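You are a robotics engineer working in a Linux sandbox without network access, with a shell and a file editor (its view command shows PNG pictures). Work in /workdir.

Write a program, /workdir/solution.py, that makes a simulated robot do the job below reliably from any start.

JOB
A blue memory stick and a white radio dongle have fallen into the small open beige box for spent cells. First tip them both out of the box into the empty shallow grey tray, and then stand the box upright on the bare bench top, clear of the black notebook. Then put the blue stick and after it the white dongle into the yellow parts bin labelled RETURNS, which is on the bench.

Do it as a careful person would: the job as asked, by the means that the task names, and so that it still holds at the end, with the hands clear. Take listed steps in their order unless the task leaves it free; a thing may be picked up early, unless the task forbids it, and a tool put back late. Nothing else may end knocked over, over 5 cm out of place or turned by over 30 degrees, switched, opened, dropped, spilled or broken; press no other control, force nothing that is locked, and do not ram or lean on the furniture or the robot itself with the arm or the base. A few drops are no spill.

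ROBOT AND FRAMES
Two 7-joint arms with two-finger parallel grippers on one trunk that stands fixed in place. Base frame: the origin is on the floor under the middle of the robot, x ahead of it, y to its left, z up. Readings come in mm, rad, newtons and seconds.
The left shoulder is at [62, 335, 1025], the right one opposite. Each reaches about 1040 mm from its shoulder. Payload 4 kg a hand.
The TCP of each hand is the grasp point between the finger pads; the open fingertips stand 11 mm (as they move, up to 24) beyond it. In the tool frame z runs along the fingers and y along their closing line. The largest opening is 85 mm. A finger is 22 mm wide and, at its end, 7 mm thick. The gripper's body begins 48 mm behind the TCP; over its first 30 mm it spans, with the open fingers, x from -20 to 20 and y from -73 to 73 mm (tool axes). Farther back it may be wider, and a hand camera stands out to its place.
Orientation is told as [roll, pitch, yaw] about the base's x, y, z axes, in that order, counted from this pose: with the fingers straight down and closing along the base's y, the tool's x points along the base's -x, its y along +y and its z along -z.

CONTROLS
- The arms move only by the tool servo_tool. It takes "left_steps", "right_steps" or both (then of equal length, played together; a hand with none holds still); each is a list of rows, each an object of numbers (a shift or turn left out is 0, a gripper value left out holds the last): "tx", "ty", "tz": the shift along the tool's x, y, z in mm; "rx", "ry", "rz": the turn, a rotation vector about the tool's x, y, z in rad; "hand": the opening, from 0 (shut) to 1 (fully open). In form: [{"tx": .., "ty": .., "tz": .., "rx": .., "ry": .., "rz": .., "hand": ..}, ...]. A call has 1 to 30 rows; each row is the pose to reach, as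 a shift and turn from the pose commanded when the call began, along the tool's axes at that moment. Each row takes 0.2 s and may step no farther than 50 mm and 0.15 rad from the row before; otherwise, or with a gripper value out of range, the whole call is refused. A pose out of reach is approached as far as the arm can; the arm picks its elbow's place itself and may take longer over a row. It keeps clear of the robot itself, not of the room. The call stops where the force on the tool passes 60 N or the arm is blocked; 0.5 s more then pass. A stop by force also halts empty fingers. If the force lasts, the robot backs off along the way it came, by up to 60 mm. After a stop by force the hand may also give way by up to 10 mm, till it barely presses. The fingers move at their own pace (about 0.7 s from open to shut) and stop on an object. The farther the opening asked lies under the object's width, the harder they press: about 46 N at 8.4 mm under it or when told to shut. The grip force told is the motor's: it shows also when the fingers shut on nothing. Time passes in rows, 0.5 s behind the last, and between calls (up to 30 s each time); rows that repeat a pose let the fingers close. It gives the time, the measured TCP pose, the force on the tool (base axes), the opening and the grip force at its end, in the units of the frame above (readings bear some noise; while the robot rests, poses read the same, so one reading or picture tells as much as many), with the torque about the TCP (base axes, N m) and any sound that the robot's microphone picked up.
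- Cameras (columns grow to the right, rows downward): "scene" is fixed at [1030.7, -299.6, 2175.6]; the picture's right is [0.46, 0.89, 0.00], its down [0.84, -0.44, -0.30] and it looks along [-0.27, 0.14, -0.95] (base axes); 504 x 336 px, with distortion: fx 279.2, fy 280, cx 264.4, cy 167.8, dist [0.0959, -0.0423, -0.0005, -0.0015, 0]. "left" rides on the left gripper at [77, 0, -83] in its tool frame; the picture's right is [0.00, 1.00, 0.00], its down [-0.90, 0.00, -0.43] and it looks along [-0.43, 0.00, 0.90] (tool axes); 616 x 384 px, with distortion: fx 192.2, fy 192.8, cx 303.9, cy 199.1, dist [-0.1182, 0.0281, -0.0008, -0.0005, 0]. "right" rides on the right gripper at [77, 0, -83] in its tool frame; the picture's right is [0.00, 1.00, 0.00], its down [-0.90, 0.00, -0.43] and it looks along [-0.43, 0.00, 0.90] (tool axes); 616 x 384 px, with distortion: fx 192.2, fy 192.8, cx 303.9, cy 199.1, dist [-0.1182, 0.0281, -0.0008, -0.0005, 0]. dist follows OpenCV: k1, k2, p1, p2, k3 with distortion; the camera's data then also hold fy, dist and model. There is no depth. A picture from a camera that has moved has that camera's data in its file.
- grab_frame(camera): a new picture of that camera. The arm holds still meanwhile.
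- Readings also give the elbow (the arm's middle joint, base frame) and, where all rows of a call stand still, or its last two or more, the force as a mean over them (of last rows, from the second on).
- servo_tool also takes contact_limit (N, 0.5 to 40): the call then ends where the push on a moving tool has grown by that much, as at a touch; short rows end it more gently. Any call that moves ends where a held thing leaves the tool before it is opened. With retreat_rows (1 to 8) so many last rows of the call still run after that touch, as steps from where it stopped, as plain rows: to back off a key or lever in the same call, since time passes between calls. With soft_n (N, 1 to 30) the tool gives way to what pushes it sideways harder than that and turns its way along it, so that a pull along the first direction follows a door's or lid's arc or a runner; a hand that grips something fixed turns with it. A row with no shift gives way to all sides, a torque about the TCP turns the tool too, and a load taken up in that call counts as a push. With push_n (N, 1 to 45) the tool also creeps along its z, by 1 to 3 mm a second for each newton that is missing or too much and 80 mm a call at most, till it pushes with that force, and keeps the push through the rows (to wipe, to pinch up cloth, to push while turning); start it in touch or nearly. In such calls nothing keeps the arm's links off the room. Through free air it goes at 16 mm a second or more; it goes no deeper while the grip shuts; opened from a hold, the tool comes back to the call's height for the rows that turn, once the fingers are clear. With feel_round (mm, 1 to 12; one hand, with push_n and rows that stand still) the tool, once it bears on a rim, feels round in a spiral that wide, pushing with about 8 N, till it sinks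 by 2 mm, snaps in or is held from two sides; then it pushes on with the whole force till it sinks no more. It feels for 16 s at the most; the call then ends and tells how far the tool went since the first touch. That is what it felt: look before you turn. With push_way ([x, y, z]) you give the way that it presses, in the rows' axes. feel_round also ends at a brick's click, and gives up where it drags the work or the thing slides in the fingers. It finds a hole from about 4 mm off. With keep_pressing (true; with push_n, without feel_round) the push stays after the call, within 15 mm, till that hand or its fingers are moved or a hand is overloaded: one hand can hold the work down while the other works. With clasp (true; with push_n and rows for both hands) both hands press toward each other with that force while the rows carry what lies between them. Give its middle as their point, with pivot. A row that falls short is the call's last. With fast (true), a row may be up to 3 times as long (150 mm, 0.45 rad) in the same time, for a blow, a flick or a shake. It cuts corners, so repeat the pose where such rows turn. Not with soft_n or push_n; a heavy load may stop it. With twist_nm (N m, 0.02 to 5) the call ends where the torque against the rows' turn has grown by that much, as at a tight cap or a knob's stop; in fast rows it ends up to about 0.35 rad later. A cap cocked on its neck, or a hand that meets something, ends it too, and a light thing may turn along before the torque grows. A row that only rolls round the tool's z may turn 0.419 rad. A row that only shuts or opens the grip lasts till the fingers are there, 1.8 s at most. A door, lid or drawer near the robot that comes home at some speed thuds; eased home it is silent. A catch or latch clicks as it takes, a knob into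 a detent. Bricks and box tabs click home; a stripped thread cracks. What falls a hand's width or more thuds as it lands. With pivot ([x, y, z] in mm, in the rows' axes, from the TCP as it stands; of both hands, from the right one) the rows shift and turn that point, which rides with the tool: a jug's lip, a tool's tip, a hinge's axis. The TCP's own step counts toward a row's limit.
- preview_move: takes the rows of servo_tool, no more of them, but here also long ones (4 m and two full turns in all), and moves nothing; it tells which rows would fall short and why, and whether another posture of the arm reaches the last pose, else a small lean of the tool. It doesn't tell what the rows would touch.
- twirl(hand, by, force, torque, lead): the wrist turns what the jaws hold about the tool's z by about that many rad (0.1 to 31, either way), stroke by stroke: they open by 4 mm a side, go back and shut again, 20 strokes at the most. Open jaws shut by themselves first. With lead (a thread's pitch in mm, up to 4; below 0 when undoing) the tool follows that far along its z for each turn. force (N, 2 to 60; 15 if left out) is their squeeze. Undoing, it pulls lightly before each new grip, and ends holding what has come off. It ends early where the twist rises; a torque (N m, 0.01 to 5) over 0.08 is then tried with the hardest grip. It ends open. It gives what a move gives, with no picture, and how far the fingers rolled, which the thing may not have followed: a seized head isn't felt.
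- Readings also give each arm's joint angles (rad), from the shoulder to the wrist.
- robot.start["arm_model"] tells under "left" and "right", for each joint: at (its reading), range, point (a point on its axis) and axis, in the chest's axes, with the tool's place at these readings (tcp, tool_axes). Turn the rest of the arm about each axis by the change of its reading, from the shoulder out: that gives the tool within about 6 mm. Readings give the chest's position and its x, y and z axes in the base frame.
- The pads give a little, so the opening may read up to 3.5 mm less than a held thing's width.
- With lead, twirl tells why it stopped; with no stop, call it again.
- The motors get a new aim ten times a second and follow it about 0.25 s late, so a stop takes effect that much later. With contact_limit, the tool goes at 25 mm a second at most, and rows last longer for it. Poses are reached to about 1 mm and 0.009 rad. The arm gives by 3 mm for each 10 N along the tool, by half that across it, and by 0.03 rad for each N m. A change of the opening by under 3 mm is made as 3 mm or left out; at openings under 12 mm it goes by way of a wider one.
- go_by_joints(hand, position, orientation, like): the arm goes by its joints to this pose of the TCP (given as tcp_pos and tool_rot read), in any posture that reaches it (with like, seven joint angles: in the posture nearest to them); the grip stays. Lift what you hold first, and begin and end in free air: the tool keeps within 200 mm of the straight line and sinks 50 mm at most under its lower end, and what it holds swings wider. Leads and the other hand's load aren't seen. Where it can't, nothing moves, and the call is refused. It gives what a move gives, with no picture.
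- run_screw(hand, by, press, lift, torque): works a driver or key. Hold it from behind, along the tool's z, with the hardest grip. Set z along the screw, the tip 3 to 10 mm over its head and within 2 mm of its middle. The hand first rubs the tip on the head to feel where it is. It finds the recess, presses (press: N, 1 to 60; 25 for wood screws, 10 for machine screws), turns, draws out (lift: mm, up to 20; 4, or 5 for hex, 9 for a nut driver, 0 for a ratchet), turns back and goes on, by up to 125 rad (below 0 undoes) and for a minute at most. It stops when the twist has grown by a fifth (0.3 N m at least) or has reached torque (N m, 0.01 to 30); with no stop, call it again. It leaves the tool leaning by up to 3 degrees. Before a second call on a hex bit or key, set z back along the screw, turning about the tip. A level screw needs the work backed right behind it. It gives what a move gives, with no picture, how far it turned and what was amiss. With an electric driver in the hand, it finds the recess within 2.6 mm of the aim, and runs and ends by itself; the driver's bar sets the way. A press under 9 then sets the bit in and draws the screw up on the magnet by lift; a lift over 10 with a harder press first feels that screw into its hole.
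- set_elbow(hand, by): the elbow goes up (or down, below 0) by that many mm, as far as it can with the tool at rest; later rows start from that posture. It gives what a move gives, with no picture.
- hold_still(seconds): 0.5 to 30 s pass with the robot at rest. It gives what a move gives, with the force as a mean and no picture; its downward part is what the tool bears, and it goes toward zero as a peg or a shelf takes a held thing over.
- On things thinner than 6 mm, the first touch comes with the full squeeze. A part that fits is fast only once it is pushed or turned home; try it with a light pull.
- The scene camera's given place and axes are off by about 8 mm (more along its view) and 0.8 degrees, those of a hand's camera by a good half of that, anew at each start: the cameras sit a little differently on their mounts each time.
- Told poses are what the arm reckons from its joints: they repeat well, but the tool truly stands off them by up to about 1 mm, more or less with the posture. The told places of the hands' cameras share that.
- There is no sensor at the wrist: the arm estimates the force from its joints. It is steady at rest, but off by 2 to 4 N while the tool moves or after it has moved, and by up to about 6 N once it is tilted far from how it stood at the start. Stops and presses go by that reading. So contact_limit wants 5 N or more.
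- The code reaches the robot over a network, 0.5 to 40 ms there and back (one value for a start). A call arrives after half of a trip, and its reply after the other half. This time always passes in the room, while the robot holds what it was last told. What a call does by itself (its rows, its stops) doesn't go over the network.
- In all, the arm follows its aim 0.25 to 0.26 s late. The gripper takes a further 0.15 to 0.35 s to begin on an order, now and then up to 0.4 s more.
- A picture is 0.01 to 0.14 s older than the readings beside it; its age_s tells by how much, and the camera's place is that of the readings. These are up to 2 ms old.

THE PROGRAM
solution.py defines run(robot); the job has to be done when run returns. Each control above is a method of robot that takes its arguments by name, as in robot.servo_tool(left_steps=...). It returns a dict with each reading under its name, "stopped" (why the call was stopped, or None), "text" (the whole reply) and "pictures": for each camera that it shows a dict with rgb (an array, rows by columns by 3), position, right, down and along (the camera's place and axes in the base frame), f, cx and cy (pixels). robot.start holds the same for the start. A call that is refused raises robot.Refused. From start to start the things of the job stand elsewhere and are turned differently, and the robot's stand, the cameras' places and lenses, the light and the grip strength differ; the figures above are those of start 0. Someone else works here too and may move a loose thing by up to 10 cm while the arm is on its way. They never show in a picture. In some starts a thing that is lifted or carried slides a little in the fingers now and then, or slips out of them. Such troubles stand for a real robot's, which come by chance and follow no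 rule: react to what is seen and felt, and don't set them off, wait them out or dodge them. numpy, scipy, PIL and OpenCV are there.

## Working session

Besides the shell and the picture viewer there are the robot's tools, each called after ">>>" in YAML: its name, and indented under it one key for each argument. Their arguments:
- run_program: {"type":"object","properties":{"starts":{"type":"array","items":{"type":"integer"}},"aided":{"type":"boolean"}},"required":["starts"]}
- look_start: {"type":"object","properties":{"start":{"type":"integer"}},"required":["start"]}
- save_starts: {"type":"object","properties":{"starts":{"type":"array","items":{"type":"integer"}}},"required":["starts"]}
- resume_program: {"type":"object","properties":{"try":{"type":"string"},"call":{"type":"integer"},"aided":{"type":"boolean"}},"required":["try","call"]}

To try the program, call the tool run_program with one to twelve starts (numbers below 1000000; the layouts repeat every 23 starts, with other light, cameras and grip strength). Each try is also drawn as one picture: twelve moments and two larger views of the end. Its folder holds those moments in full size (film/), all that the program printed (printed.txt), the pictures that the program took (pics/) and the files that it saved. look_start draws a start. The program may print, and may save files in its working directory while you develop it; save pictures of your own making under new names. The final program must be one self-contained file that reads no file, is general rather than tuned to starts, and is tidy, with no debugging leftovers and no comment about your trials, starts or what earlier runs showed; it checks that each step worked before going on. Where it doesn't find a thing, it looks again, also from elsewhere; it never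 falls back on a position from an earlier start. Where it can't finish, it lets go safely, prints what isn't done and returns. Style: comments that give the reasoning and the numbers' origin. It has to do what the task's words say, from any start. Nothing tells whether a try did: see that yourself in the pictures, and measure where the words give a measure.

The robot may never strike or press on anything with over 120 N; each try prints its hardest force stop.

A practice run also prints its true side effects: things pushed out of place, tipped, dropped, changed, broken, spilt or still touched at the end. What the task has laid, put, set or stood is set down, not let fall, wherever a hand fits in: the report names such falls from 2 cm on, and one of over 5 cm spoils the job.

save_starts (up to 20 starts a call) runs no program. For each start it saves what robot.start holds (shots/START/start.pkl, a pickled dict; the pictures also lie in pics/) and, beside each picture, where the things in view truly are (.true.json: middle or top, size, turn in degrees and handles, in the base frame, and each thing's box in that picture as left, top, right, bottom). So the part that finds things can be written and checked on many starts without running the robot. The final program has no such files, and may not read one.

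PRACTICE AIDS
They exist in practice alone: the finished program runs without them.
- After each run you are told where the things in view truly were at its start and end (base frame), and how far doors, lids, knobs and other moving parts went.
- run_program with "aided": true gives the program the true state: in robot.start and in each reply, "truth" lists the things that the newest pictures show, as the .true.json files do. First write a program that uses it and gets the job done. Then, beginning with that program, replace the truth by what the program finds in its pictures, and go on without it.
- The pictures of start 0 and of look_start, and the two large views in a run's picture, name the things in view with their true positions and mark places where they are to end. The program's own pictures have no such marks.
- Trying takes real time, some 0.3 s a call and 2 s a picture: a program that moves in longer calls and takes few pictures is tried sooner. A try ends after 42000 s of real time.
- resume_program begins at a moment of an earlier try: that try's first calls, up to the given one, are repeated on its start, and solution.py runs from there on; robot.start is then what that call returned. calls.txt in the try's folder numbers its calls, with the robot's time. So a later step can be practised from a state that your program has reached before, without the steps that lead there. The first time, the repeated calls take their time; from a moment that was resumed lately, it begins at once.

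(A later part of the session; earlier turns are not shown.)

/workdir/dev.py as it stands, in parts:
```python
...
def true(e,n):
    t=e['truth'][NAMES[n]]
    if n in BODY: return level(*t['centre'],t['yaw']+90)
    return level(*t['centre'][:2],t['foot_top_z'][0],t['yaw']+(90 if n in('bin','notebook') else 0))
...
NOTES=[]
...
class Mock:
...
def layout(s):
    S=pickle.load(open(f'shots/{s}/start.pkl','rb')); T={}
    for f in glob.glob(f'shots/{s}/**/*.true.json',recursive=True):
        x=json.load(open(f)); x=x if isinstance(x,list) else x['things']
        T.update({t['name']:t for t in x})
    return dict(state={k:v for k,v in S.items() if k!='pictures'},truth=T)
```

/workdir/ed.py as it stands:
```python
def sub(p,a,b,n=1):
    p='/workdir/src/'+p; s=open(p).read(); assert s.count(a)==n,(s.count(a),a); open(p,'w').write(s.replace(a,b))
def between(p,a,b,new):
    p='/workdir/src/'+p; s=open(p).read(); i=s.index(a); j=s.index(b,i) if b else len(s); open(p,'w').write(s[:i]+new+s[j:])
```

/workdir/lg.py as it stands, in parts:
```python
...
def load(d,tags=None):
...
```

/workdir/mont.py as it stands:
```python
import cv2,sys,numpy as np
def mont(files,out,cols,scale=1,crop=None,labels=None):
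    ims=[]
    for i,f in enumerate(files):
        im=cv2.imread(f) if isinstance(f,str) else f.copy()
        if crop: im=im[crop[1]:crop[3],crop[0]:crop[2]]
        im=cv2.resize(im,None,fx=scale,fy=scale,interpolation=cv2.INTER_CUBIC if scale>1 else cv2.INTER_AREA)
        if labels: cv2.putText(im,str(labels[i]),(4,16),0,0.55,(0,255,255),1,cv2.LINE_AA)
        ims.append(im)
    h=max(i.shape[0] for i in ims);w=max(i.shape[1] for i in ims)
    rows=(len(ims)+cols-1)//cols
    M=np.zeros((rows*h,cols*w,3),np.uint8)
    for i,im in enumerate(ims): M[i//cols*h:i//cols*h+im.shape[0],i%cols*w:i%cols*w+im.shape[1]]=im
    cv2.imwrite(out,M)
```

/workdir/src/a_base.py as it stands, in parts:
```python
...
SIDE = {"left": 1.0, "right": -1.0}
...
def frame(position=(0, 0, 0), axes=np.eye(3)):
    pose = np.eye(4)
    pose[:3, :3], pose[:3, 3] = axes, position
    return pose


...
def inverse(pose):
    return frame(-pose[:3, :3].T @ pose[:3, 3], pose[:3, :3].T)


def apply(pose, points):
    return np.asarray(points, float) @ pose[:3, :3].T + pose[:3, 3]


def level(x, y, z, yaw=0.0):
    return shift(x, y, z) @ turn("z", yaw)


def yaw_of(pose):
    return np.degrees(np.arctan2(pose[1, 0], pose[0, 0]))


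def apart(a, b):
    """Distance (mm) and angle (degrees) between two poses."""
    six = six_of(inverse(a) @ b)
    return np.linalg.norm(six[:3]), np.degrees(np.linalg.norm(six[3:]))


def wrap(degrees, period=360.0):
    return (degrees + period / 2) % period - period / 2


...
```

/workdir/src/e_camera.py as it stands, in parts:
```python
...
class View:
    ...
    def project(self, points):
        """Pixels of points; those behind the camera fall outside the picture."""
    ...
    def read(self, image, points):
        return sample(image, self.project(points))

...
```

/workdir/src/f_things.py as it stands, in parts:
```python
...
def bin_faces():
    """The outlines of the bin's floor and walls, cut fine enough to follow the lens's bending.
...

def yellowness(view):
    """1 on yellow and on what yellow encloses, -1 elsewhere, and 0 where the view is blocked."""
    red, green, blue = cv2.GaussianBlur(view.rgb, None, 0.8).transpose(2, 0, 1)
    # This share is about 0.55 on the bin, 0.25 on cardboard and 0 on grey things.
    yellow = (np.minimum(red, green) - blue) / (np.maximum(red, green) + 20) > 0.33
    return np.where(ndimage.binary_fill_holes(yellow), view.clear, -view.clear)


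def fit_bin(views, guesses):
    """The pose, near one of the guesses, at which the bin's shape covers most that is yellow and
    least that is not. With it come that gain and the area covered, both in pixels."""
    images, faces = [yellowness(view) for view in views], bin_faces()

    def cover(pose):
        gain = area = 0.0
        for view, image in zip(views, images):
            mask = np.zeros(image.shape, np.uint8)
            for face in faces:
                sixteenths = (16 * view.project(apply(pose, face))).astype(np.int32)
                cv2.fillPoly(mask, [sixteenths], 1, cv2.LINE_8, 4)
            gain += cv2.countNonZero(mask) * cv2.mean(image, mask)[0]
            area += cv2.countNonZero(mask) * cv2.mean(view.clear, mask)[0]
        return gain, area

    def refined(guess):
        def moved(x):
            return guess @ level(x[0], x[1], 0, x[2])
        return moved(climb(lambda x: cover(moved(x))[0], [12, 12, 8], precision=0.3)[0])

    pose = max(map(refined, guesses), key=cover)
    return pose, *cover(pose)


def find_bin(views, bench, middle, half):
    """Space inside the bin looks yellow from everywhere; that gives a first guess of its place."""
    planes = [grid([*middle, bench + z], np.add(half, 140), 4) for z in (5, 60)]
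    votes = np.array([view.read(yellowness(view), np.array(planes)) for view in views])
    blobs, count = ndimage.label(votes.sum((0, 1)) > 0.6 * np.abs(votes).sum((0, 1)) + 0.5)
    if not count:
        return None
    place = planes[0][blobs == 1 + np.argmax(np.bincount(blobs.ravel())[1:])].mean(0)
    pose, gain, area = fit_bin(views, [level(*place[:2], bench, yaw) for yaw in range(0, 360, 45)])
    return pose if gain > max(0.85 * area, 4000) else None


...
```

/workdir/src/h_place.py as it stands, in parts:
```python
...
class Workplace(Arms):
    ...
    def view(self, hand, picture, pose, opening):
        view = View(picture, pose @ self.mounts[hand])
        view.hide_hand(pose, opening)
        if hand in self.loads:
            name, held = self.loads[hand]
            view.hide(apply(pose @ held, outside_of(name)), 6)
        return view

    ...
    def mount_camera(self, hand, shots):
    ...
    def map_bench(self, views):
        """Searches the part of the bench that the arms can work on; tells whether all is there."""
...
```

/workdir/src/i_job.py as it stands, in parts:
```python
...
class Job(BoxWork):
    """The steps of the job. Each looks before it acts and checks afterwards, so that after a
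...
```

>>> run_program:
  starts: [109,110,111,112,113,114,115,116,117,118,119,120]

```text
start 109: the program ran to its end; ended at 324 s after 188 calls; force stops 0; side effects: none; picture: runs/029_start109/film.png
truly, at the start (base frame, mm): spent cell box middle [480.0, 200.0, 953.0], turned 0.0 degrees; flashed board tray middle [424.0, -144.0, 917.0], turned -55.0 degrees; bench top top [630.0, -90.0, 910.0], turned -90.0 degrees; parts bin middle [482.0, -441.0, 972.0], turned 60.0 degrees; radio dongle middle [476.0, 200.0, 939.0], turned -90.0 degrees; notebook middle [490.0, 210.0, 916.0], turned -90.0 degrees; pen middle [630.0, 30.0, 915.0], turned -78.0 degrees; case lid middle [645.0, -150.0, 945.0], turned -90.0 degrees
truly, at the end (base frame, mm): spent cell box middle [466.0, 399.0, 940.0], turned -75.0 degrees; flashed board tray middle [424.0, -144.0, 917.0], turned -55.0 degrees; bench top top [630.0, -90.0, 910.0], turned -90.0 degrees; memory stick middle [466.0, -476.0, 918.0], turned -94.0 degrees; parts bin middle [482.0, -441.0, 972.0], turned 60.0 degrees; radio dongle middle [515.0, -420.0, 918.0], turned 85.0 degrees; microfibre cloth middle [563.0, 658.0, 921.0], its own corners [[453.0, 751.0, 922.0], [468.0, 554.0, 921.0], [666.0, 568.0, 921.0], [651.0, 765.0, 921.0]], 100% lying open; soldering iron middle [670.0, -571.0, 949.0], turned -90.0 degrees; iron rest middle [670.0, -588.0, 937.0], turned -90.0 degrees; mug middle [750.0, 590.0, 967.0], turned 110.0 degrees; radio board middle [682.0, 442.0, 918.0], turned -88.0 degrees; iron cord middle [732.0, -506.0, 917.0]; blank board tray middle [710.0, 405.0, 917.0], turned -90.0 degrees; radio board middle [682.0, 368.0, 918.0], turned -93.0 degrees;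 radio board middle [739.0, 442.0, 918.0], turned -89.0 degrees
truly, parts that move: flash button slides from 0 (shut) to 2 (open) mm: -0 at the start, -0 to -0 on the way, -0 at the end; start button slides from 0 (shut) to 2 (open) mm: -0 at the start, -0 to -0 on the way, -0 at the end; temperature dial turns from -60 (shut) to 60 (open) degrees: -60 at the start, -60 to -60 on the way, -60 at the end
The job is done.

start 110: the program ran to its end; ended at 335 s after 191 calls; force stops 0; side effects: none; picture: runs/029_start110/film.png
truly, at the start (base frame, mm): spent cell box middle [480.0, 250.0, 953.0], turned 0.0 degrees; flashed board tray middle [505.0, -68.0, 917.0], turned -46.0 degrees; bench top top [630.0, -40.0, 910.0], turned -90.0 degrees; parts bin middle [422.0, -313.0, 972.0], turned -98.0 degrees; radio dongle middle [476.0, 250.0, 939.0], turned -90.0 degrees; notebook middle [490.0, 260.0, 916.0], turned -90.0 degrees; case lid middle [645.0, -100.0, 945.0], turned -90.0 degrees; field case middle [645.0, -100.0, 927.0], turned -90.0 degrees; pen middle [630.0, 80.0, 915.0], turned -78.0 degrees
truly, at the end (base frame, mm): spent cell box middle [482.0, 447.0, 940.0], turned -75.0 degrees; flashed board tray middle [505.0, -68.0, 917.0], turned -46.0 degrees; bench top top [630.0, -40.0, 910.0], turned -90.0 degrees; memory stick middle [356.0, -325.0, 918.0], turned 133.0 degrees; parts bin middle [422.0, -313.0, 972.0], turned -98.0 degrees; radio dongle middle [443.0, -337.0, 918.0], turned 32.0 degrees; microfibre cloth middle [563.0, 708.0, 921.0], its own corners [[453.0, 801.0, 922.0], [468.0, 604.0, 921.0], [666.0, 618.0, 921.0], [651.0, 815.0, 921.0]], 100% lying open; soldering iron middle [670.0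, -521.0, 949.0], turned -90.0 degrees; iron rest middle [670.0, -538.0, 937.0], turned -90.0 degrees; radio board middle [682.0, 492.0, 918.0], turned -88.0 degrees; mug middle [750.0, 640.0, 967.0], turned 110.0 degrees; radio board middle [682.0, 418.0, 918.0], turned -93.0 degrees; blank board tray middle [710.0, 455.0, 917.0], turned -90.0 degrees; radio board middle [739.0, 492.0, 918.0], turned -89.0 degrees; iron cord middle [732.0, -456.0, 917.0]; notebook middle [490.0, 260.0, 916.0], turned -90.0 degrees
truly, parts that move: start button slides from 0 (shut) to 2 (open) mm: -0 at the start, -0 to -0 on the way, -0 at the end; flash button slides from 0 (shut) to 2 (open) mm: -0 at the start, -0 to -0 on the way, -0 at the end; sweep button slides from 0 (shut) to 2 (open) mm: -0 at the start, -0 to -0 on the way, -0 at the end; analyser switch turns from -12 (shut) to 12 (open) degrees: -12 at the start, -12 to -12 on the way, -12 at the end
The job is done.

start 111: the program ran to its end; ended at 402 s after 240 calls; force stops 0; side effects: none; picture: runs/029_start111/film.png
truly, at the start (base frame, mm): spent cell box middle [530.0, 150.0, 953.0], turned 0.0 degrees; flashed board tray middle [491.0, -142.0, 917.0], turned -76.0 degrees; bench top top [680.0, -140.0, 910.0], turned -90.0 degrees; parts bin middle [474.0, -437.0, 972.0], turned -180.0 degrees; radio dongle middle [526.0, 150.0, 939.0], turned -90.0 degrees; notebook middle [540.0, 160.0, 916.0], turned -90.0 degrees
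truly, at the end (base frame, mm): spent cell box middle [505.0, 348.0, 940.0], turned -90.0 degrees; flashed board tray middle [491.0, -142.0, 917.0], turned -76.0 degrees; bench top top [680.0, -140.0, 910.0], turned -90.0 degrees; memory stick middle [490.0, -442.0, 918.0], turned -6.0 degrees; parts bin middle [474.0, -437.0, 972.0], turned 180.0 degrees; radio dongle middle [445.0, -394.0, 918.0], turned 115.0 degrees; microfibre cloth middle [613.0, 608.0, 921.0], its own corners [[503.0, 701.0, 922.0], [518.0, 504.0, 921.0], [716.0, 518.0, 921.0], [701.0, 715.0, 921.0]], 100% lying open; soldering iron middle [720.0, -621.0, 949.0], turned -90.0 degrees; iron rest middle [720.0, -638.0, 937.0], turned -90.0 degrees; laptop enter key middle [583.0, 953.0, 948.0], slid to -0.0 (shut 0.0, open 2.0); iron cord middle [782.0, -556.0, 917.0]; laptop backspace key middle [619.0, 952.0, 948.0], slid to -0.0 (shut 0.0, open 2.0); mug middle [800.0, 540.0, 967.0], turned 110.0 degrees
truly, parts that move: laptop enter key slides from 0 (shut) to 2 (open) mm: -0 at the start, -0 to -0 on the way, -0 at the end; laptop backspace key slides from 0 (shut) to 2 (open) mm: -0 at the start, -0 to -0 on the way, -0 at the end; laptop delete key slides from 0 (shut) to 2 (open) mm: -0 at the start, -0 to -0 on the way, -0 at the end; flash button slides from 0 (shut) to 2 (open) mm: -0 at the start, -0 to -0 on the way, -0 at the end; start button slides from 0 (shut) to 2 (open) mm: -0 at the start, -0 to -0 on the way, -0 at the end; sweep button slides from 0 (shut) to 2 (open) mm: -0 at the start, -0 to -0 on the way, -0 at the end
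Setback: the stick slipped out of the fingers.
Setback: the dongle slipped out of the fingers.
The job is done.

start 112: the program ran to its end; ended at 339 s after 197 calls; force stops 0; side effects: none; picture: runs/029_start112/film.png
truly, at the start (base frame, mm): spent cell box middle [530.0, 150.0, 953.0], turned 0.0 degrees; flashed board tray middle [411.0, -16.0, 917.0], turned -92.0 degrees; bench top top [680.0, -140.0, 910.0], turned -90.0 degrees; parts bin middle [477.0, -352.0, 972.0], turned -104.0 degrees; radio dongle middle [526.0, 150.0, 939.0], turned -90.0 degrees; notebook middle [540.0, 160.0, 916.0], turned -90.0 degrees; case lid middle [695.0, -200.0, 945.0], turned -90.0 degrees
truly, at the end (base frame, mm): spent cell box middle [501.0, 349.0, 940.0], turned -90.0 degrees; flashed board tray middle [411.0, -15.0, 917.0], turned -92.0 degrees; bench top top [680.0, -140.0, 910.0], turned -90.0 degrees; memory stick middle [423.0, -436.0, 918.0], turned 126.0 degrees; parts bin middle [490.0, -433.0, 972.0], turned -104.0 degrees; radio dongle middle [487.0, -406.0, 918.0], turned 26.0 degrees; microfibre cloth middle [613.0, 608.0, 921.0], its own corners [[503.0, 701.0, 922.0], [518.0, 504.0, 921.0], [716.0, 518.0, 921.0], [701.0, 715.0, 921.0]], 100% lying open; soldering iron middle [720.0, -621.0, 949.0], turned -90.0 degrees; iron rest middle [720.0, -638.0, 937.0], turned -90.0 degrees; iron cord middle [782.0, -556.0, 917.0]; mug middle [800.0, 540.0, 967.0], turned 110.0 degrees
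truly, parts that move: laptop enter key slides from 0 (shut) to 2 (open) mm: -0 at the start, -0 to -0 on the way, -0 at the end; laptop backspace key slides from 0 (shut) to 2 (open) mm: -0 at the start, -0 to -0 on the way, -0 at the end; laptop delete key slides from 0 (shut) to 2 (open) mm: -0 at the start, -0 to -0 on the way, -0 at the end; flash button slides from 0 (shut) to 2 (open) mm: -0 at the start, -0 to -0 on the way, -0 at the end; sweep button slides from 0 (shut) to 2 (open) mm: -0 at the start, -0 to -0 on the way, -0 at the end
Setback: the bin is no longer where it was.
The job is done.

start 113: the program ran to its end; ended at 321 s after 189 calls; force stops 0; side effects: none; picture: runs/029_start113/film.png
truly, at the start (base frame, mm): spent cell box middle [530.0, 250.0, 953.0], turned 0.0 degrees; flashed board tray middle [554.0, 29.0, 917.0], turned -75.0 degrees; bench top top [680.0, -40.0, 910.0], turned -90.0 degrees; parts bin middle [447.0, -179.0, 972.0], turned 174.0 degrees; radio dongle middle [526.0, 250.0, 939.0], turned -90.0 degrees; notebook middle [540.0, 260.0, 916.0], turned -90.0 degrees; case lid middle [695.0, -100.0, 945.0], turned -90.0 degrees; field case middle [695.0, -100.0, 927.0], turned -90.0 degrees
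truly, at the end (base frame, mm): spent cell box middle [502.0, 445.0, 940.0], turned -75.0 degrees; flashed board tray middle [554.0, 29.0, 917.0], turned -75.0 degrees; bench top top [680.0, -40.0, 910.0], turned -90.0 degrees; memory stick middle [464.0, -139.0, 918.0], turned -56.0 degrees; parts bin middle [447.0, -179.0, 972.0], turned 174.0 degrees; radio dongle middle [466.0, -197.0, 918.0], turned 124.0 degrees; microfibre cloth middle [613.0, 708.0, 921.0], its own corners [[503.0, 801.0, 922.0], [518.0, 604.0, 921.0], [716.0, 618.0, 921.0], [701.0, 815.0, 921.0]], 100% lying open; soldering iron middle [720.0, -521.0, 949.0], turned -90.0 degrees; iron rest middle [720.0, -538.0, 937.0], turned -90.0 degrees; radio board middle [732.0, 492.0, 918.0], turned -88.0 degrees; mug middle [800.0, 640.0, 967.0], turned 110.0 degrees; radio board middle [732.0, 418.0, 918.0], turned -93.0 degrees
truly, parts that move: flash button slides from 0 (shut) to 2 (open) mm: -0 at the start, -0 to -0 on the way, -0 at the end; start button slides from 0 (shut) to 2 (open) mm: -0 at the start, -0 to -0 on the way, -0 at the end; sweep button slides from 0 (shut) to 2 (open) mm: -0 at the start, -0 to -0 on the way, -0 at the end; analyser switch turns from -12 (shut) to 12 (open) degrees: -12 at the start, -12 to -12 on the way, -12 at the end; mode dial turns from -55 (shut) to 55 (open) degrees: -55 at the start, -55 to -55 on the way, -55 at the end
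The job is done.

start 114: the program ran to its end; ended at 371 s after 206 calls; force stops 0; side effects: none; picture: runs/029_start114/film.png
truly, at the start (base frame, mm): spent cell box middle [530.0, 200.0, 953.0], turned 0.0 degrees; flashed board tray middle [489.0, -35.0, 917.0], turned -153.0 degrees; bench top top [680.0, -90.0, 910.0], turned -90.0 degrees; parts bin middle [470.0, -283.0, 972.0], turned -15.0 degrees; radio dongle middle [526.0, 200.0, 939.0], turned -90.0 degrees; notebook middle [540.0, 210.0, 916.0], turned -90.0 degrees; case lid middle [695.0, -150.0, 945.0], turned -90.0 degrees
truly, at the end (base frame, mm): spent cell box middle [500.0, 397.0, 940.0], turned 90.0 degrees; flashed board tray middle [489.0, -35.0, 917.0], turned -153.0 degrees; bench top top [680.0, -90.0, 910.0], turned -90.0 degrees; memory stick middle [444.0, -302.0, 918.0], turned 115.0 degrees; parts bin middle [470.0, -283.0, 972.0], turned -15.0 degrees; radio dongle middle [501.0, -246.0, 918.0], turned -65.0 degrees; microfibre cloth middle [613.0, 658.0, 921.0], its own corners [[503.0, 751.0, 922.0], [518.0, 554.0, 921.0], [716.0, 568.0, 921.0], [701.0, 765.0, 921.0]], 100% lying open; soldering iron middle [720.0, -571.0, 949.0], turned -90.0 degrees; iron rest middle [720.0, -588.0, 937.0], turned -90.0 degrees; mug middle [800.0, 590.0, 967.0], turned 110.0 degrees; radio board middle [732.0, 442.0, 918.0], turned -88.0 degrees
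truly, parts that move: flash button slides from 0 (shut) to 2 (open) mm: -0 at the start, -0 to -0 on the way, -0 at the end; start button slides from 0 (shut) to 2 (open) mm: -0 at the start, -0 to -0 on the way, -0 at the end; sweep button slides from 0 (shut) to 2 (open) mm: -0 at the start, -0 to -0 on the way, -0 at the end; analyser switch turns from -12 (shut) to 12 (open) degrees: -12 at the start, -12 to -12 on the way, -12 at the end
Setback: the box slipped out of the fingers.
The job is done.

start 115: the program ran to its end; ended at 318 s after 188 calls; force stops 0; side effects: none; picture: runs/029_start115/film.png
truly, at the start (base frame, mm): spent cell box middle [580.0, 200.0, 953.0], turned 0.0 degrees; flashed board tray middle [615.0, 14.0, 917.0], turned -58.0 degrees; bench top top [730.0, -90.0, 910.0], turned -90.0 degrees; parts bin middle [545.0, -317.0, 972.0], turned -179.0 degrees; radio dongle middle [576.0, 200.0, 939.0], turned -90.0 degrees; notebook middle [590.0, 210.0, 916.0], turned -90.0 degrees
truly, at the end (base frame, mm): spent cell box middle [603.0, 408.0, 940.0], turned 30.0 degrees; flashed board tray middle [615.0, 14.0, 917.0], turned -58.0 degrees; bench top top [730.0, -90.0, 910.0], turned -90.0 degrees; memory stick middle [526.0, -314.0, 918.0], turned 51.0 degrees; parts bin middle [545.0, -317.0, 972.0], turned -179.0 degrees; radio dongle middle [562.0, -278.0, 918.0], turned -129.0 degrees; microfibre cloth middle [663.0, 658.0, 921.0], its own corners [[553.0, 751.0, 922.0], [568.0, 554.0, 921.0], [766.0, 568.0, 921.0], [751.0, 765.0, 921.0]], 100% lying open; soldering iron middle [770.0, -571.0, 949.0], turned -90.0 degrees; iron rest middle [770.0, -588.0, 937.0], turned -90.0 degrees
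truly, parts that move: start button slides from 0 (shut) to 2 (open) mm: -0 at the start, -0 to -0 on the way, -0 at the end; analyser switch turns from -12 (shut) to 12 (open) degrees: -12 at the start, -12 to -12 on the way, -12 at the end; sweep button slides from 0 (shut) to 2 (open) mm: -0 at the start, -0 to -0 on the way, -0 at the end; flash button slides from 0 (shut) to 2 (open) mm: -0 at the start, -0 to -0 on the way, -0 at the end
The job is done.

start 116: the program ran to its end; ended at 333 s after 190 calls; force stops 0; side effects: none; picture: runs/029_start116/film.png
truly, at the start (base frame, mm): spent cell box middle [580.0, 250.0, 953.0], turned 0.0 degrees; flashed board tray middle [519.0, 90.0, 917.0], turned -13.0 degrees; bench top top [730.0, -40.0, 910.0], turned -90.0 degrees; parts bin middle [493.0, -298.0, 972.0], turned -170.0 degrees; radio dongle middle [576.0, 250.0, 939.0], turned -90.0 degrees; notebook middle [590.0, 260.0, 916.0], turned -90.0 degrees
truly, at the end (base frame, mm): spent cell box middle [547.0, 445.0, 940.0], turned -75.0 degrees; flashed board tray middle [519.0, 90.0, 917.0], turned -13.0 degrees; bench top top [730.0, -40.0, 910.0], turned -90.0 degrees; memory stick middle [473.0, -301.0, 918.0], turned 126.0 degrees; parts bin middle [493.0, -298.0, 972.0], turned -170.0 degrees; radio dongle middle [458.0, -235.0, 918.0], turned 60.0 degrees; microfibre cloth middle [663.0, 708.0, 921.0], its own corners [[553.0, 801.0, 922.0], [568.0, 604.0, 921.0], [766.0, 618.0, 921.0], [751.0, 815.0, 921.0]], 100% lying open; soldering iron middle [770.0, -521.0, 949.0], turned -90.0 degrees; iron rest middle [770.0, -538.0, 937.0], turned -90.0 degrees
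truly, parts that move: flash button slides from 0 (shut) to 2 (open) mm: -0 at the start, -0 to -0 on the way, -0 at the end; start button slides from 0 (shut) to 2 (open) mm: -0 at the start, -0 to -0 on the way, -0 at the end; sweep button slides from 0 (shut) to 2 (open) mm: -0 at the start, -0 to -0 on the way, -0 at the end; analyser switch turns from -12 (shut) to 12 (open) degrees: -12 at the start, -12 to -12 on the way, -12 at the end
The job is done.

start 117: the program ran to its end; ended at 335 s after 190 calls; force stops 0; side effects: none; picture: runs/029_start117/film.png
truly, at the start (base frame, mm): spent cell box middle [530.0, 150.0, 953.0], turned 0.0 degrees; flashed board tray middle [560.0, -24.0, 917.0], turned 140.0 degrees; bench top top [680.0, -140.0, 910.0], turned -90.0 degrees; parts bin middle [553.0, -261.0, 972.0], turned 3.0 degrees; radio dongle middle [526.0, 150.0, 939.0], turned -90.0 degrees; notebook middle [540.0, 160.0, 916.0], turned -90.0 degrees; case lid middle [695.0, -200.0, 945.0], turned -90.0 degrees
truly, at the end (base frame, mm): spent cell box middle [516.0, 343.0, 940.0], turned -89.0 degrees; flashed board tray middle [560.0, -24.0, 917.0], turned 140.0 degrees; bench top top [680.0, -140.0, 910.0], turned -90.0 degrees; memory stick middle [587.0, -261.0, 918.0], turned 158.0 degrees; parts bin middle [553.0, -261.0, 972.0], turned 3.0 degrees; radio dongle middle [521.0, -282.0, 918.0], turned -22.0 degrees; microfibre cloth middle [613.0, 608.0, 921.0], its own corners [[503.0, 701.0, 922.0], [518.0, 504.0, 921.0], [716.0, 518.0, 921.0], [701.0, 715.0, 921.0]], 100% lying open; soldering iron middle [720.0, -621.0, 949.0], turned -90.0 degrees; iron rest middle [720.0, -638.0, 937.0],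 turned -90.0 degrees; iron cord middle [782.0, -556.0, 917.0]; mug middle [800.0, 540.0, 967.0], turned 110.0 degrees
truly, parts that move: laptop enter key slides from 0 (shut) to 2 (open) mm: -0 at the start, -0 to -0 on the way, -0 at the end; laptop backspace key slides from 0 (shut) to 2 (open) mm: -0 at the start, -0 to -0 on the way, -0 at the end; laptop delete key slides from 0 (shut) to 2 (open) mm: -0 at the start, -0 to -0 on the way, -0 at the end; flash button slides from 0 (shut) to 2 (open) mm: -0 at the start, -0 to -0 on the way, -0 at the end; start button slides from 0 (shut) to 2 (open) mm: -0 at the start, -0 to -0 on the way, -0 at the end; analyser switch turns from -12 (shut) to 12 (open) degrees: -12 at the start, -12 to -12 on the way, -12 at the end; sweep button slides from 0 (shut) to 2 (open) mm: -0 at the start, -0 to -0 on the way, -0 at the end
The job is done.

start 118: the program ran to its end; ended at 334 s after 176 calls; force stops 0; side effects: none; picture: runs/029_start118/film.png
truly, at the start (base frame, mm): spent cell box middle [480.0, 200.0, 953.0], turned 0.0 degrees; flashed board tray middle [398.0, 31.0, 917.0], turned 20.0 degrees; bench top top [630.0, -90.0, 910.0], turned -90.0 degrees; parts bin middle [428.0, -172.0, 972.0], turned 60.0 degrees; radio dongle middle [476.0, 200.0, 939.0], turned -90.0 degrees; notebook middle [490.0, 210.0, 916.0], turned -90.0 degrees; case lid middle [645.0, -150.0, 945.0], turned -90.0 degrees; field case middle [645.0, -150.0, 927.0], turned -90.0 degrees; pen middle [630.0, 30.0, 915.0], turned -78.0 degrees; battery lead middle [685.0, 6.0, 934.0]
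truly, at the end (base frame, mm): spent cell box middle [449.0, 395.0, 940.0], turned 90.0 degrees; flashed board tray middle [398.0, 31.0, 917.0], turned 20.0 degrees; bench top top [630.0, -90.0, 910.0], turned -90.0 degrees; memory stick middle [479.0, -165.0, 918.0], turned 35.0 degrees; parts bin middle [428.0, -172.0, 972.0], turned 60.0 degrees; radio dongle middle [404.0, -180.0, 918.0], turned 11.0 degrees; microfibre cloth middle [563.0, 658.0, 921.0], its own corners [[453.0, 751.0, 922.0], [468.0, 554.0, 921.0], [666.0, 568.0, 921.0], [651.0, 765.0, 921.0]], 100% lying open; soldering iron middle [670.0, -571.0, 949.0], turned -90.0 degrees; iron rest middle [670.0, -588.0, 937.0], turned -90.0 degrees; mug middle [750.0, 590.0, 967.0], turned 110.0 degrees; radio board middle [682.0, 442.0, 918.0], turned -88.0 degrees; iron cord middle [732.0, -506.0, 917.0]; blank board tray middle [710.0, 405.0, 917.0], turned -90.0 degrees; radio board middle [682.0, 368.0, 918.0], turned -93.0 degrees; radio board middle [739.0, 442.0, 918.0], turned -89.0 degrees
truly, parts that move: flash button slides from 0 (shut) to 2 (open) mm: -0 at the start, -0 to -0 on the way, -0 at the end; start button slides from 0 (shut) to 2 (open) mm: -0 at the start, -0 to -0 on the way, -0 at the end; analyser switch turns from -12 (shut) to 12 (open) degrees: -12 at the start, -12 to -12 on the way, -12 at the end
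The job is done.

start 119: the program ran to its end; ended at 130 s after 54 calls; force stops 0; side effects: none; picture: runs/029_start119/film.png
truly, at the start (base frame, mm): spent cell box middle [530.0, 250.0, 953.0], turned 0.0 degrees; flashed board tray middle [530.0, 83.0, 917.0], turned -98.0 degrees; bench top top [680.0, -40.0, 910.0], turned -90.0 degrees; memory stick middle [528.0, 250.0, 931.0], turned -90.0 degrees; parts bin middle [489.0, -125.0, 972.0], turned -113.0 degrees; radio dongle middle [526.0, 250.0, 939.0], turned -90.0 degrees; notebook middle [540.0, 260.0, 916.0], turned -90.0 degrees; case lid middle [695.0, -100.0, 945.0], turned -90.0 degrees; field case middle [695.0, -100.0, 927.0], turned -90.0 degrees
truly, at the end (base frame, mm): spent cell box middle [530.0, 250.0, 953.0], turned 0.0 degrees; flashed board tray middle [530.0, 83.0, 917.0], turned -98.0 degrees; bench top top [680.0, -40.0, 910.0], turned -90.0 degrees; memory stick middle [528.0, 250.0, 931.0], turned -90.0 degrees; parts bin middle [489.0, -125.0, 972.0], turned -113.0 degrees; radio dongle middle [526.0, 250.0, 939.0], turned -90.0 degrees; microfibre cloth middle [613.0, 708.0, 921.0], its own corners [[503.0, 801.0, 922.0], [518.0, 604.0, 921.0], [716.0, 618.0, 921.0], [701.0, 815.0, 921.0]], 100% lying open; soldering iron middle [720.0, -521.0, 949.0], turned -90.0 degrees; iron rest middle [720.0, -538.0, 937.0], turned -90.0 degrees; radio board middle [732.0, 418.0, 918.0], turned -93.0 degrees
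truly, parts that move: flash button slides from 0 (shut) to 2 (open) mm: -0 at the start, -0 to -0 on the way, -0 at the end; start button slides from 0 (shut) to 2 (open) mm: -0 at the start, -0 to -0 on the way, -0 at the end
Stopped: I can't make out these things: box, bin, notebook. Not done: look over the bench; tip stick and dongle into the tray; stand the box on the bare bench; put the stick into the bin; put the dongle into the bin.

start 120: the program ran to its end; ended at 387 s after 243 calls; force stops 0; side effects: none; picture: runs/029_start120/film.png
truly, at the start (base frame, mm): spent cell box middle [530.0, 200.0, 953.0], turned 0.0 degrees; flashed board tray middle [578.0, -31.0, 917.0], turned -14.0 degrees; bench top top [680.0, -90.0, 910.0], turned -90.0 degrees; parts bin middle [460.0, -375.0, 972.0], turned 26.0 degrees; radio dongle middle [526.0, 200.0, 939.0], turned -90.0 degrees; notebook middle [540.0, 210.0, 916.0], turned -90.0 degrees; case lid middle [695.0, -150.0, 945.0], turned -90.0 degrees
truly, at the end (base frame, mm): spent cell box middle [497.0, 401.0, 940.0], turned -90.0 degrees; flashed board tray middle [578.0, -31.0, 917.0], turned -14.0 degrees; bench top top [680.0, -90.0, 910.0], turned -90.0 degrees; memory stick middle [504.0, -252.0, 914.0], turned -12.0 degrees; parts bin middle [460.0, -375.0, 973.0], turned 26.0 degrees; radio dongle middle [564.0, -28.0, 918.0], turned 22.0 degrees; microfibre cloth middle [613.0, 658.0, 921.0], its own corners [[503.0, 751.0, 922.0], [518.0, 554.0, 921.0], [716.0, 568.0, 921.0], [701.0, 765.0, 921.0]], 100% lying open; soldering iron middle [720.0, -571.0, 949.0], turned -90.0 degrees; iron rest middle [720.0, -588.0, 937.0], turned -90.0 degrees;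 mug middle [800.0, 590.0, 967.0], turned 110.0 degrees; radio board middle [732.0, 442.0, 918.0], turned -88.0 degrees
truly, parts that move: flash button slides from 0 (shut) to 2 (open) mm: -0 at the start, -0 to -0 on the way, -0 at the end; start button slides from 0 (shut) to 2 (open) mm: -0 at the start, -0 to -0 on the way, -0 at the end; sweep button slides from 0 (shut) to 2 (open) mm: -0 at the start, -0 to -0 on the way, -0 at the end; analyser switch turns from -12 (shut) to 12 (open) degrees: -12 at the start, -12 to -12 on the way, -12 at the end
Setback: the stick slipped out of the fingers.
Stopped: the fingers have no room at the stick. Not done: put the stick into the bin; put the dongle into the bin.
```

```bash
cd /workdir && cat > una.py <<'E'
# views of an unaided try, rebuilt from its pictures
import json,glob,cv2,numpy as np
from dev import *
MOUNT=frame([77,0,-83],Rotation.from_matrix(np.array([[0,1,0],[-0.9,0,-0.43],[-0.43,0,0.9]]).T).as_matrix())
def shot(f,opening=85.):
    p=json.load(open(f[:-4]+'.json')); p['rgb']=cv2.imread(f)[...,::-1].copy()
    cam=frame(p['position'],Rotation.from_matrix(np.array([p[k] for k in ("right","down","along")]).T).as_matrix())
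    return p,cam@inverse(MOUNT),opening
def survey(d,n=4):
    j=Job(Mock({})); F={h:sorted(f for f in glob.glob(f'{d}/pics/*_{h}.png') if '/000_' not in f)[:n] for h in SIDE}
    sh={h:[shot(f) for f in F[h]] for h in SIDE}
    for h in SIDE: j.mount_camera(h,sh[h])
    return j,[j.view(h,*s) for h in SIDE for s in sh[h]]
E
python3 - <<'E'
from una import *
import mont
j,V=survey('runs/029_start119')
print(NOTES)
B=level(489,-125,910,-113+90)
pose,gain,area=fit_bin(V,[B]); print(apart(pose,B),gain,area,gain/area)
print(find_bin(V,910,np.array([520.,0]),np.array([220.,600])))
ims=[]
for v in V[2:]:
    y=yellowness(v); im=v.rgb[...,::-1].astype(np.uint8).copy()
    c,_=cv2.findContours((y>0).astype(np.uint8),cv2.RETR_LIST,cv2.CHAIN_APPROX_NONE); cv2.drawContours(im,c,-1,(0,0,255),1)
    for f in bin_faces(): cv2.polylines(im,[v.project(apply(B,f)).astype(np.int32)],True,(255,255,0),1)
    ims.append(im)
mont.mont(ims,'m1.png',3,0.85)
E
```

```text
['mount left 0.66', 'mount right 0.58']
(np.float64(0.3804078676712185), np.float64(0.2067876755394028)) 137201.0 197339.0 0.6952553727342289
None
```

View /workdir/m1.png

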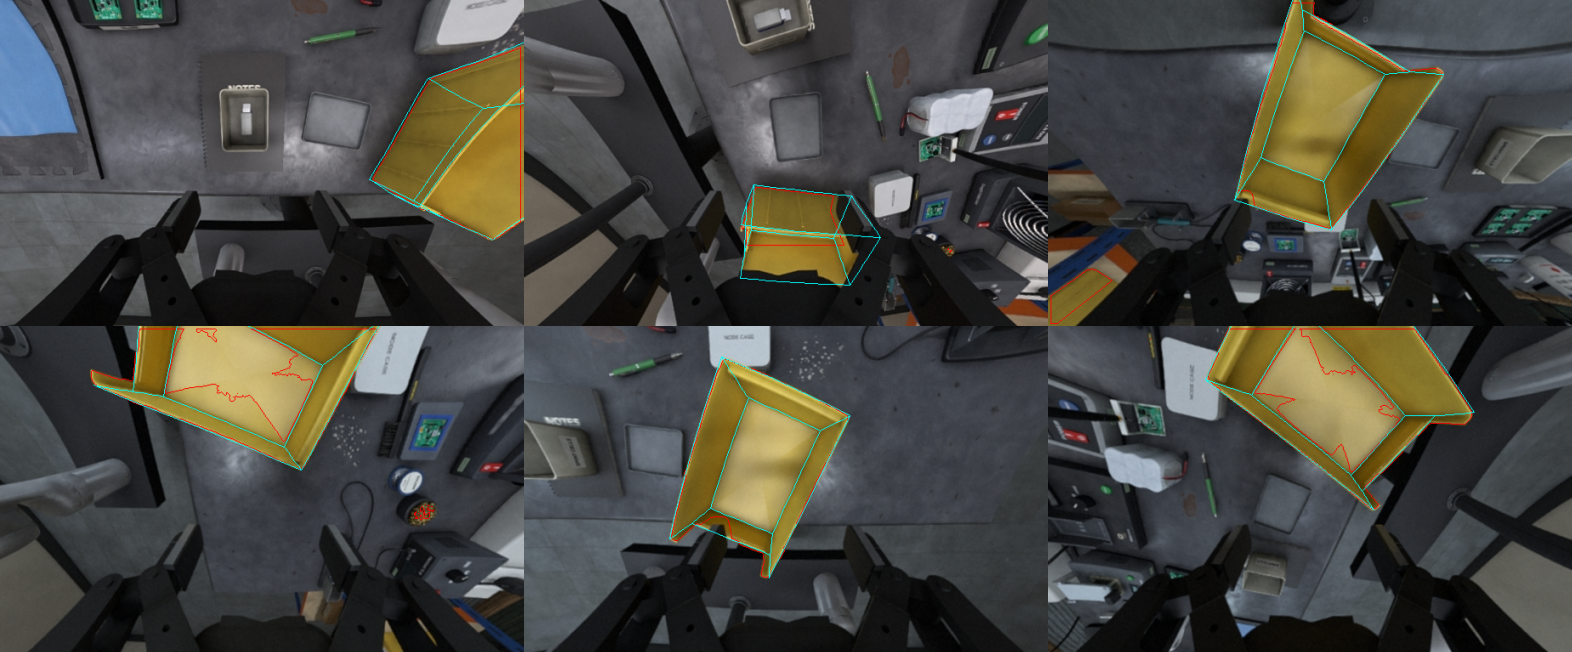

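```bash
cd /workdir && cat > /tmp/yb.py <<'E'
from una import *
import dev,sys
def share(v,wb):
    rgb=cv2.GaussianBlur(v.rgb,None,0.8)
    if wb:
        px=v.rgb[v.clear>0]+8; px=px[(np.minimum(px[:,0],px[:,1])-px[:,2])<0.2*px[:,1]]
        rgb=rgb/np.median(px/px[:,1:2],0)
    r,g,b=rgb.transpose(2,0,1); return (np.minimum(r,g)-b)/(np.maximum(r,g)+20)
LAY={s%23:true(layout(s),'bin') for s in range(23)}
for d in sorted(glob.glob('runs/02[1459]_*')):
    s=int(d.split('start')[1]); j,V=survey(d); B=LAY[s%23]
    _,gain,area=fit_bin(V,[B]); o=[]
    for wb in (0,1):
        I=[];O=[]
        for v in V:
            m=np.zeros(v.clear.shape,np.uint8)
            for f in bin_faces(): cv2.fillPoly(m,[v.project(apply(B,f)).astype(np.int32)],1)
            sh=share(v,wb); I.append(sh[(cv2.erode(m,np.ones((9,9)))>0)&(v.clear>0)]); O.append(sh[(cv2.dilate(m,np.ones((61,61)))>cv2.dilate(m,np.ones((9,9))))&(v.clear>0)])
        o.append(np.r_[np.percentile(np.concatenate(I),[2,10,50]),np.percentile(np.concatenate(O),[50,95])])
    print(s,'%.2f'%(gain/area),*o,flush=True)
E
python3 - < /tmp/yb.py > /tmp/yb.txt 2>&1; sort -k2 -n /tmp/yb.txt | head -14; wc -l /tmp/yb.txt; sort -k2 -n /tmp/yb.txt | tail -4
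```

```text
119 0.70 [ 0.27  0.29  0.45 -0.1   0.01] [ 0.29  0.31  0.46 -0.01  0.04]
115 0.88 [0.07 0.41 0.48 0.03 0.08] [0.05 0.4  0.48 0.01 0.06]
100 0.90 [ 0.29  0.4   0.46 -0.04  0.  ] [0.32 0.42 0.47 0.   0.04]
92 0.90 [0.1  0.42 0.5  0.06 0.11] [0.05 0.4  0.49 0.   0.06]
116 0.92 [ 0.06  0.39  0.48 -0.02  0.05] [ 0.06  0.38  0.47 -0.    0.05]
106 0.93 [ 0.01  0.44  0.5  -0.13  0.01] [0.1  0.42 0.47 0.   0.06]
93 0.93 [0.08 0.39 0.48 0.02 0.08] [0.05 0.38 0.47 0.01 0.06]
107 0.95 [0.35 0.4  0.47 0.02 0.06] [0.36 0.4  0.47 0.01 0.05]
71 0.95 [ 0.34  0.4   0.48 -0.05  0.  ] [ 0.33  0.38  0.47 -0.01  0.04]
95 0.95 [ 0.31  0.34  0.49 -0.07  0.02] [ 0.32  0.35  0.48 -0.01  0.06]
104 0.96 [0.36 0.45 0.49 0.02 0.08] [0.35 0.44 0.48 0.01 0.06]
108 0.96 [0.33 0.36 0.46 0.03 0.08] [0.32 0.36 0.47 0.01 0.06]
117 0.96 [0.35 0.4  0.46 0.02 0.05] [ 0.34  0.39  0.46 -0.    0.04]
77 0.96 [0.33 0.45 0.5  0.03 0.08] [0.31 0.43 0.48 0.01 0.06]
48 /tmp/yb.txt
101 0.99 [0.41 0.43 0.47 0.02 0.05] [0.41 0.43 0.47 0.01 0.05]
112 0.99 [0.44 0.47 0.51 0.05 0.09] [0.42 0.46 0.5  0.02 0.05]
76 0.99 [0.34 0.37 0.48 0.05 0.09] [0.32 0.35 0.47 0.01 0.05]
82 0.99 [0.44 0.46 0.49 0.04 0.08] [0.43 0.45 0.48 0.01 0.06]
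```

```bash
cd /workdir && python3 - <<'E'
from ed import *
between('f_things.py','def yellowness(view):','def fit_bin(','''def yellowness(view):
    """1 on yellow and on what yellow encloses, -1 on what is clearly not yellow, and 0 where that
    is in doubt or the view is blocked."""
    red, green, blue = cv2.GaussianBlur(view.rgb, None, 0.8).transpose(2, 0, 1)
    # This share is about 0.5 on the bin, 0.25 where it gleams and on cardboard, 0 on grey things.
    share = (np.minimum(red, green) - blue) / (np.maximum(red, green) + 20)
    return np.where(ndimage.binary_fill_holes(share > 0.33), view.clear, -view.clear * (share < 0.17))


''')
sub('f_things.py','''    return np.where(ndimage.binary_fill_holes(share > 0.33), view.clear, -view.clear * (share < 0.17))
''','''    yellow, grey = ndimage.binary_fill_holes(share > 0.33), share < 0.17
    return np.where(yellow, view.clear, -view.clear * grey)
''')
sub('f_things.py','''    images, faces = [yellowness(view) for view in views], bin_faces()
''','''    images = [cv2.merge([image, np.abs(image)]) for image in map(yellowness, views)]
    faces = bin_faces()
''')
sub('f_things.py','''        gain = area = 0.0
''','''        sums = np.zeros(2)
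''')
sub('f_things.py','np.zeros(image.shape, np.uint8)','np.zeros(image.shape[:2], np.uint8)')
sub('f_things.py','''            gain += cv2.countNonZero(mask) * cv2.mean(image, mask)[0]
            area += cv2.countNonZero(mask) * cv2.mean(view.clear, mask)[0]
        return gain, area
''','''            sums += cv2.countNonZero(mask) * np.array(cv2.mean(image, mask)[:2])
        return tuple(sums)
''')
sub('f_things.py','gain > max(0.85 * area, 4000)','gain > max(0.75 * area, 4000)')
E
grep -n -A12 "def yellowness" src/f_things.py | head -16; grep -c "def fit_bin" src/f_things.py
cat > /tmp/mg.py <<'E'
from una import *
import dev,re
src=open('src/f_things.py').read()
src=re.sub(r'    return pose if score > ([0-9.]+) else None',r'    SC.append(score); return pose if score > \1 else None',src)
src=src.replace('    return pose if gain >','    SC.append(gain/area); return pose if gain >')
dev.SC=[]; exec(src,dev.__dict__)
LAY={s:layout(s) for s in range(23)}
for d in sorted(glob.glob('runs/02[459]_*')):
    s=int(d.split('start')[1]); j,V=survey(d); dev.SC.clear(); ok=j.map_bench(V)
    err=[]
    for n in ('tray','bin','box','notebook'):
        if n in j.places:
            T=true(LAY[s%23],n); P=j.places[n]; err+=[np.hypot(*(T-P)[:2,3]),abs(wrap(yaw_of(T)-yaw_of(P),360 if n=='bin' else 180))]
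    print(s,ok,*np.round(dev.SC,2),'|',*np.round(err,1),'|',NOTES[-2][-4:],NOTES[-1][-4:],flush=True)
E
python3 - < /tmp/mg.py > /tmp/mg.txt 2>&1; cat /tmp/mg.txt
```

```text
195:def yellowness(view):
196-    """1 on yellow and on what yellow encloses, -1 on what is clearly not yellow, and 0 where that
197-    is in doubt or the view is blocked."""
198-    red, green, blue = cv2.GaussianBlur(view.rgb, None, 0.8).transpose(2, 0, 1)
199-    # This share is about 0.5 on the bin, 0.25 where it gleams and on cardboard, 0 on grey things.
200-    share = (np.minimum(red, green) - blue) / (np.maximum(red, green) + 20)
201-    yellow, grey = ndimage.binary_fill_holes(share > 0.33), share < 0.17
202-    return np.where(yellow, view.clear, -view.clear * grey)
203-
204-
205-def fit_bin(views, guesses):
206-    """The pose, near one of the guesses, at which the bin's shape covers most that is yellow and
207-    least that is not. With it come that gain and the area covered, both in pixels."""
1
85 True 0.81 0.99 0.61 1.0 | 1.8 0.2 0.9 0.5 0.7 0.3 0.7 0.2 | 0.59 0.55
86 True 0.83 1.0 0.66 0.96 | 0.0 0.2 1.0 0.6 1.5 0.4 1.5 0.0 | 0.59  0.6
87 True 0.87 0.99 0.45 0.81 | 2.7 0.0 2.1 0.5 2.5 0.3 3.9 2.4 | 0.58 0.55
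88 True 0.7 0.98 0.66 1.06 | 0.2 0.1 3.1 1.1 1.0 0.1 1.0 1.2 | 0.59 0.51
89 True 0.88 1.0 0.7 1.02 | 1.5 0.0 0.5 0.3 1.5 0.4 1.5 0.0 | 0.63 0.64
90 True 0.99 1.0 0.85 1.05 | 0.2 0.3 1.4 0.1 1.1 0.4 1.1 0.0 | 0.63 0.61
91 True 0.85 1.0 0.59 0.9 | 0.8 0.1 0.5 0.6 1.2 0.4 3.0 0.0 | 0.66 0.64
92 True 0.86 0.95 0.67 1.23 | 0.5 0.2 1.4 0.4 1.1 0.3 8.6 0.0 | 0.52 0.56
93 True 0.97 0.97 0.79 1.1 | 1.4 0.6 1.1 0.3 2.1 0.1 2.1 0.0 | 0.65 0.62
94 True 0.98 0.99 0.71 1.03 | 1.6 0.5 1.5 0.7 1.5 0.1 5.1 0.0 |  0.6 0.54
95 True 0.82 0.99 0.72 1.01 | 1.3 0.6 0.5 0.1 0.6 0.2 0.6 0.0 | 0.65 0.55
96 True 0.87 0.99 0.71 1.0 | 1.7 0.2 0.4 0.3 1.5 0.5 1.5 0.0 | 0.59 0.57
100 True 0.91 0.95 0.83 0.99 | 0.6 0.1 0.4 0.1 1.1 0.2 1.1 0.0 | 0.64  0.6
101 True 0.8 1.0 0.59 0.93 | 1.2 0.0 3.8 0.1 0.9 0.3 3.7 0.0 | 0.51 0.58
102 True 0.9 1.0 0.72 0.93 | 0.6 0.0 1.0 0.7 0.9 0.1 0.9 0.0 |  0.6 0.57
103 True 0.85 0.98 0.57 0.97 | 1.5 0.7 3.0 0.5 2.6 0.3 2.6 0.0 | 0.62  0.6
104 True 0.79 0.97 0.71 1.15 | 4.9 0.6 6.7 0.1 2.0 0.1 8.7 0.0 | 0.54 0.62
105 True 0.82 1.0 0.59 1.1 | 0.8 0.5 0.6 1.1 2.0 0.4 4.0 0.0 | 0.61  0.6
106 True 0.89 0.95 0.76 1.06 | 1.9 0.3 0.9 0.3 2.5 0.1 2.5 0.0 | 0.62 0.66
107 False 0.78 0.97 0.33 | 10.7 0.1 8.2 1.6 | 0.57 0.52
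108 True 0.85 0.98 0.65 1.06 | 1.4 0.3 2.4 0.2 0.9 0.2 2.6 0.2 | 0.66 0.58
97 True 1.0 1.0 0.54 0.87 | 0.5 0.4 2.3 1.1 1.6 0.2 4.4 1.2 | 0.52 0.64
98 True 0.97 0.97 0.81 1.05 | 0.3 0.4 2.7 0.7 2.8 0.0 2.8 0.0 | 0.69 0.58
99 True 0.93 1.0 0.84 0.87 | 1.6 0.2 1.6 0.2 0.6 0.4 0.6 0.0 | 0.61  0.6
109 True 0.73 1.0 0.84 1.14 | 9.4 0.2 8.8 3.0 1.6 0.0 2.9 0.0 | 0.59 0.64
110 True 0.89 1.0 0.52 0.9 | 1.6 0.4 0.7 0.2 0.4 0.1 1.9 0.0 | 0.69 0.53
111 True 0.71 0.99 0.62 0.91 | 0.9 0.1 0.9 0.8 0.8 0.2 6.3 0.0 |  0.6 0.58
112 True 0.98 1.0 0.7 1.12 | 1.1 0.2 2.6 0.1 1.7 0.1 2.8 0.0 | 0.53 0.62
113 True 0.77 1.0 0.63 0.92 | 16.2 0.0 1.9 0.1 1.7 0.6 2.6 0.0 | 0.56 0.57
114 True 0.83 0.99 0.58 0.88 | 1.7 0.1 1.6 0.4 1.2 0.1 2.8 0.0 | 0.68 0.59
115 True 0.91 0.93 0.56 1.19 | 0.1 0.0 5.0 0.0 1.5 0.3 5.2 0.0 | 0.62 0.58
116 True 1.01 0.96 0.79 1.14 | 1.0 0.6 2.2 0.4 2.4 0.0 2.4 0.0 |  0.6 0.59
117 True 0.99 0.99 0.61 0.8 | 0.2 0.4 0.4 0.5 1.1 0.2 8.1 0.0 | 0.48 0.59
118 True 0.78 0.99 0.6 0.93 | 0.4 0.5 1.3 0.1 2.3 0.0 2.3 0.0 | 0.66 0.55
119 True 0.97 0.98 0.81 1.0 | 1.5 0.0 0.2 0.2 2.5 0.2 3.3 0.0 | 0.66 0.58
120 True 0.87 1.0 0.43 1.03 | 1.7 0.0 2.9 1.0 1.7 0.1 1.2 0.0 | 0.64 0.57
```

```bash
cd /workdir && python3 - <<'E'
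import mont,glob
F=sorted(glob.glob('runs/029_start120/pics/*_right.png'))[-6:]
mont.mont(F,'m1.png',3,0.85,labels=[f[-13:-10] for f in F])
E
sed -n '118,175p' runs/029_start120/calls.txt | awk '{printf "%s:%s:%s ",$1,$2,substr($4,1,5)}'
```

```text
118:209.7:servo 119:209.8:grab_ 120:211.8:servo 121:211.9:previ 122:215.8:servo 123:215.8:grab_ 124:217.2:servo 125:217.2:grab_ 126:218.5:servo 127:218.6:grab_ 128:219.9:servo 129:219.9:grab_ 130:228.4:servo 131:228.5:previ 132:229.8:servo 133:230.9:servo 134:233.4:servo 135:234.7:servo 136:236.2:servo 137:237.0:previ 138:239.6:servo 139:240.7:servo 140:244.8:go_by 141:244.8:previ 142:246.7:servo 143:246.7:grab_ 144:248.1:servo 145:248.1:grab_ 146:251.6:servo 147:251.7:previ 148:255.6:servo 149:255.6:grab_ 150:256.9:servo 151:256.9:grab_ 152:258.3:servo 153:258.3:grab_ 154:259.6:servo 155:259.7:grab_ 156:265.8:previ 157:269.1:servo 158:269.1:grab_ 159:270.3:servo 160:270.3:grab_ 161:273.5:previ 162:275.0:servo 163:275.0:grab_ 164:276.3:servo 165:276.4:grab_ 166:277.7:servo 167:277.7:grab_ 168:279.0:servo 169:279.0:grab_ 170:287.2:servo 171:287.3:previ 172:290.6:servo 173:290.6:grab_ 174:291.9:servo 175:292.0:grab_ 
```

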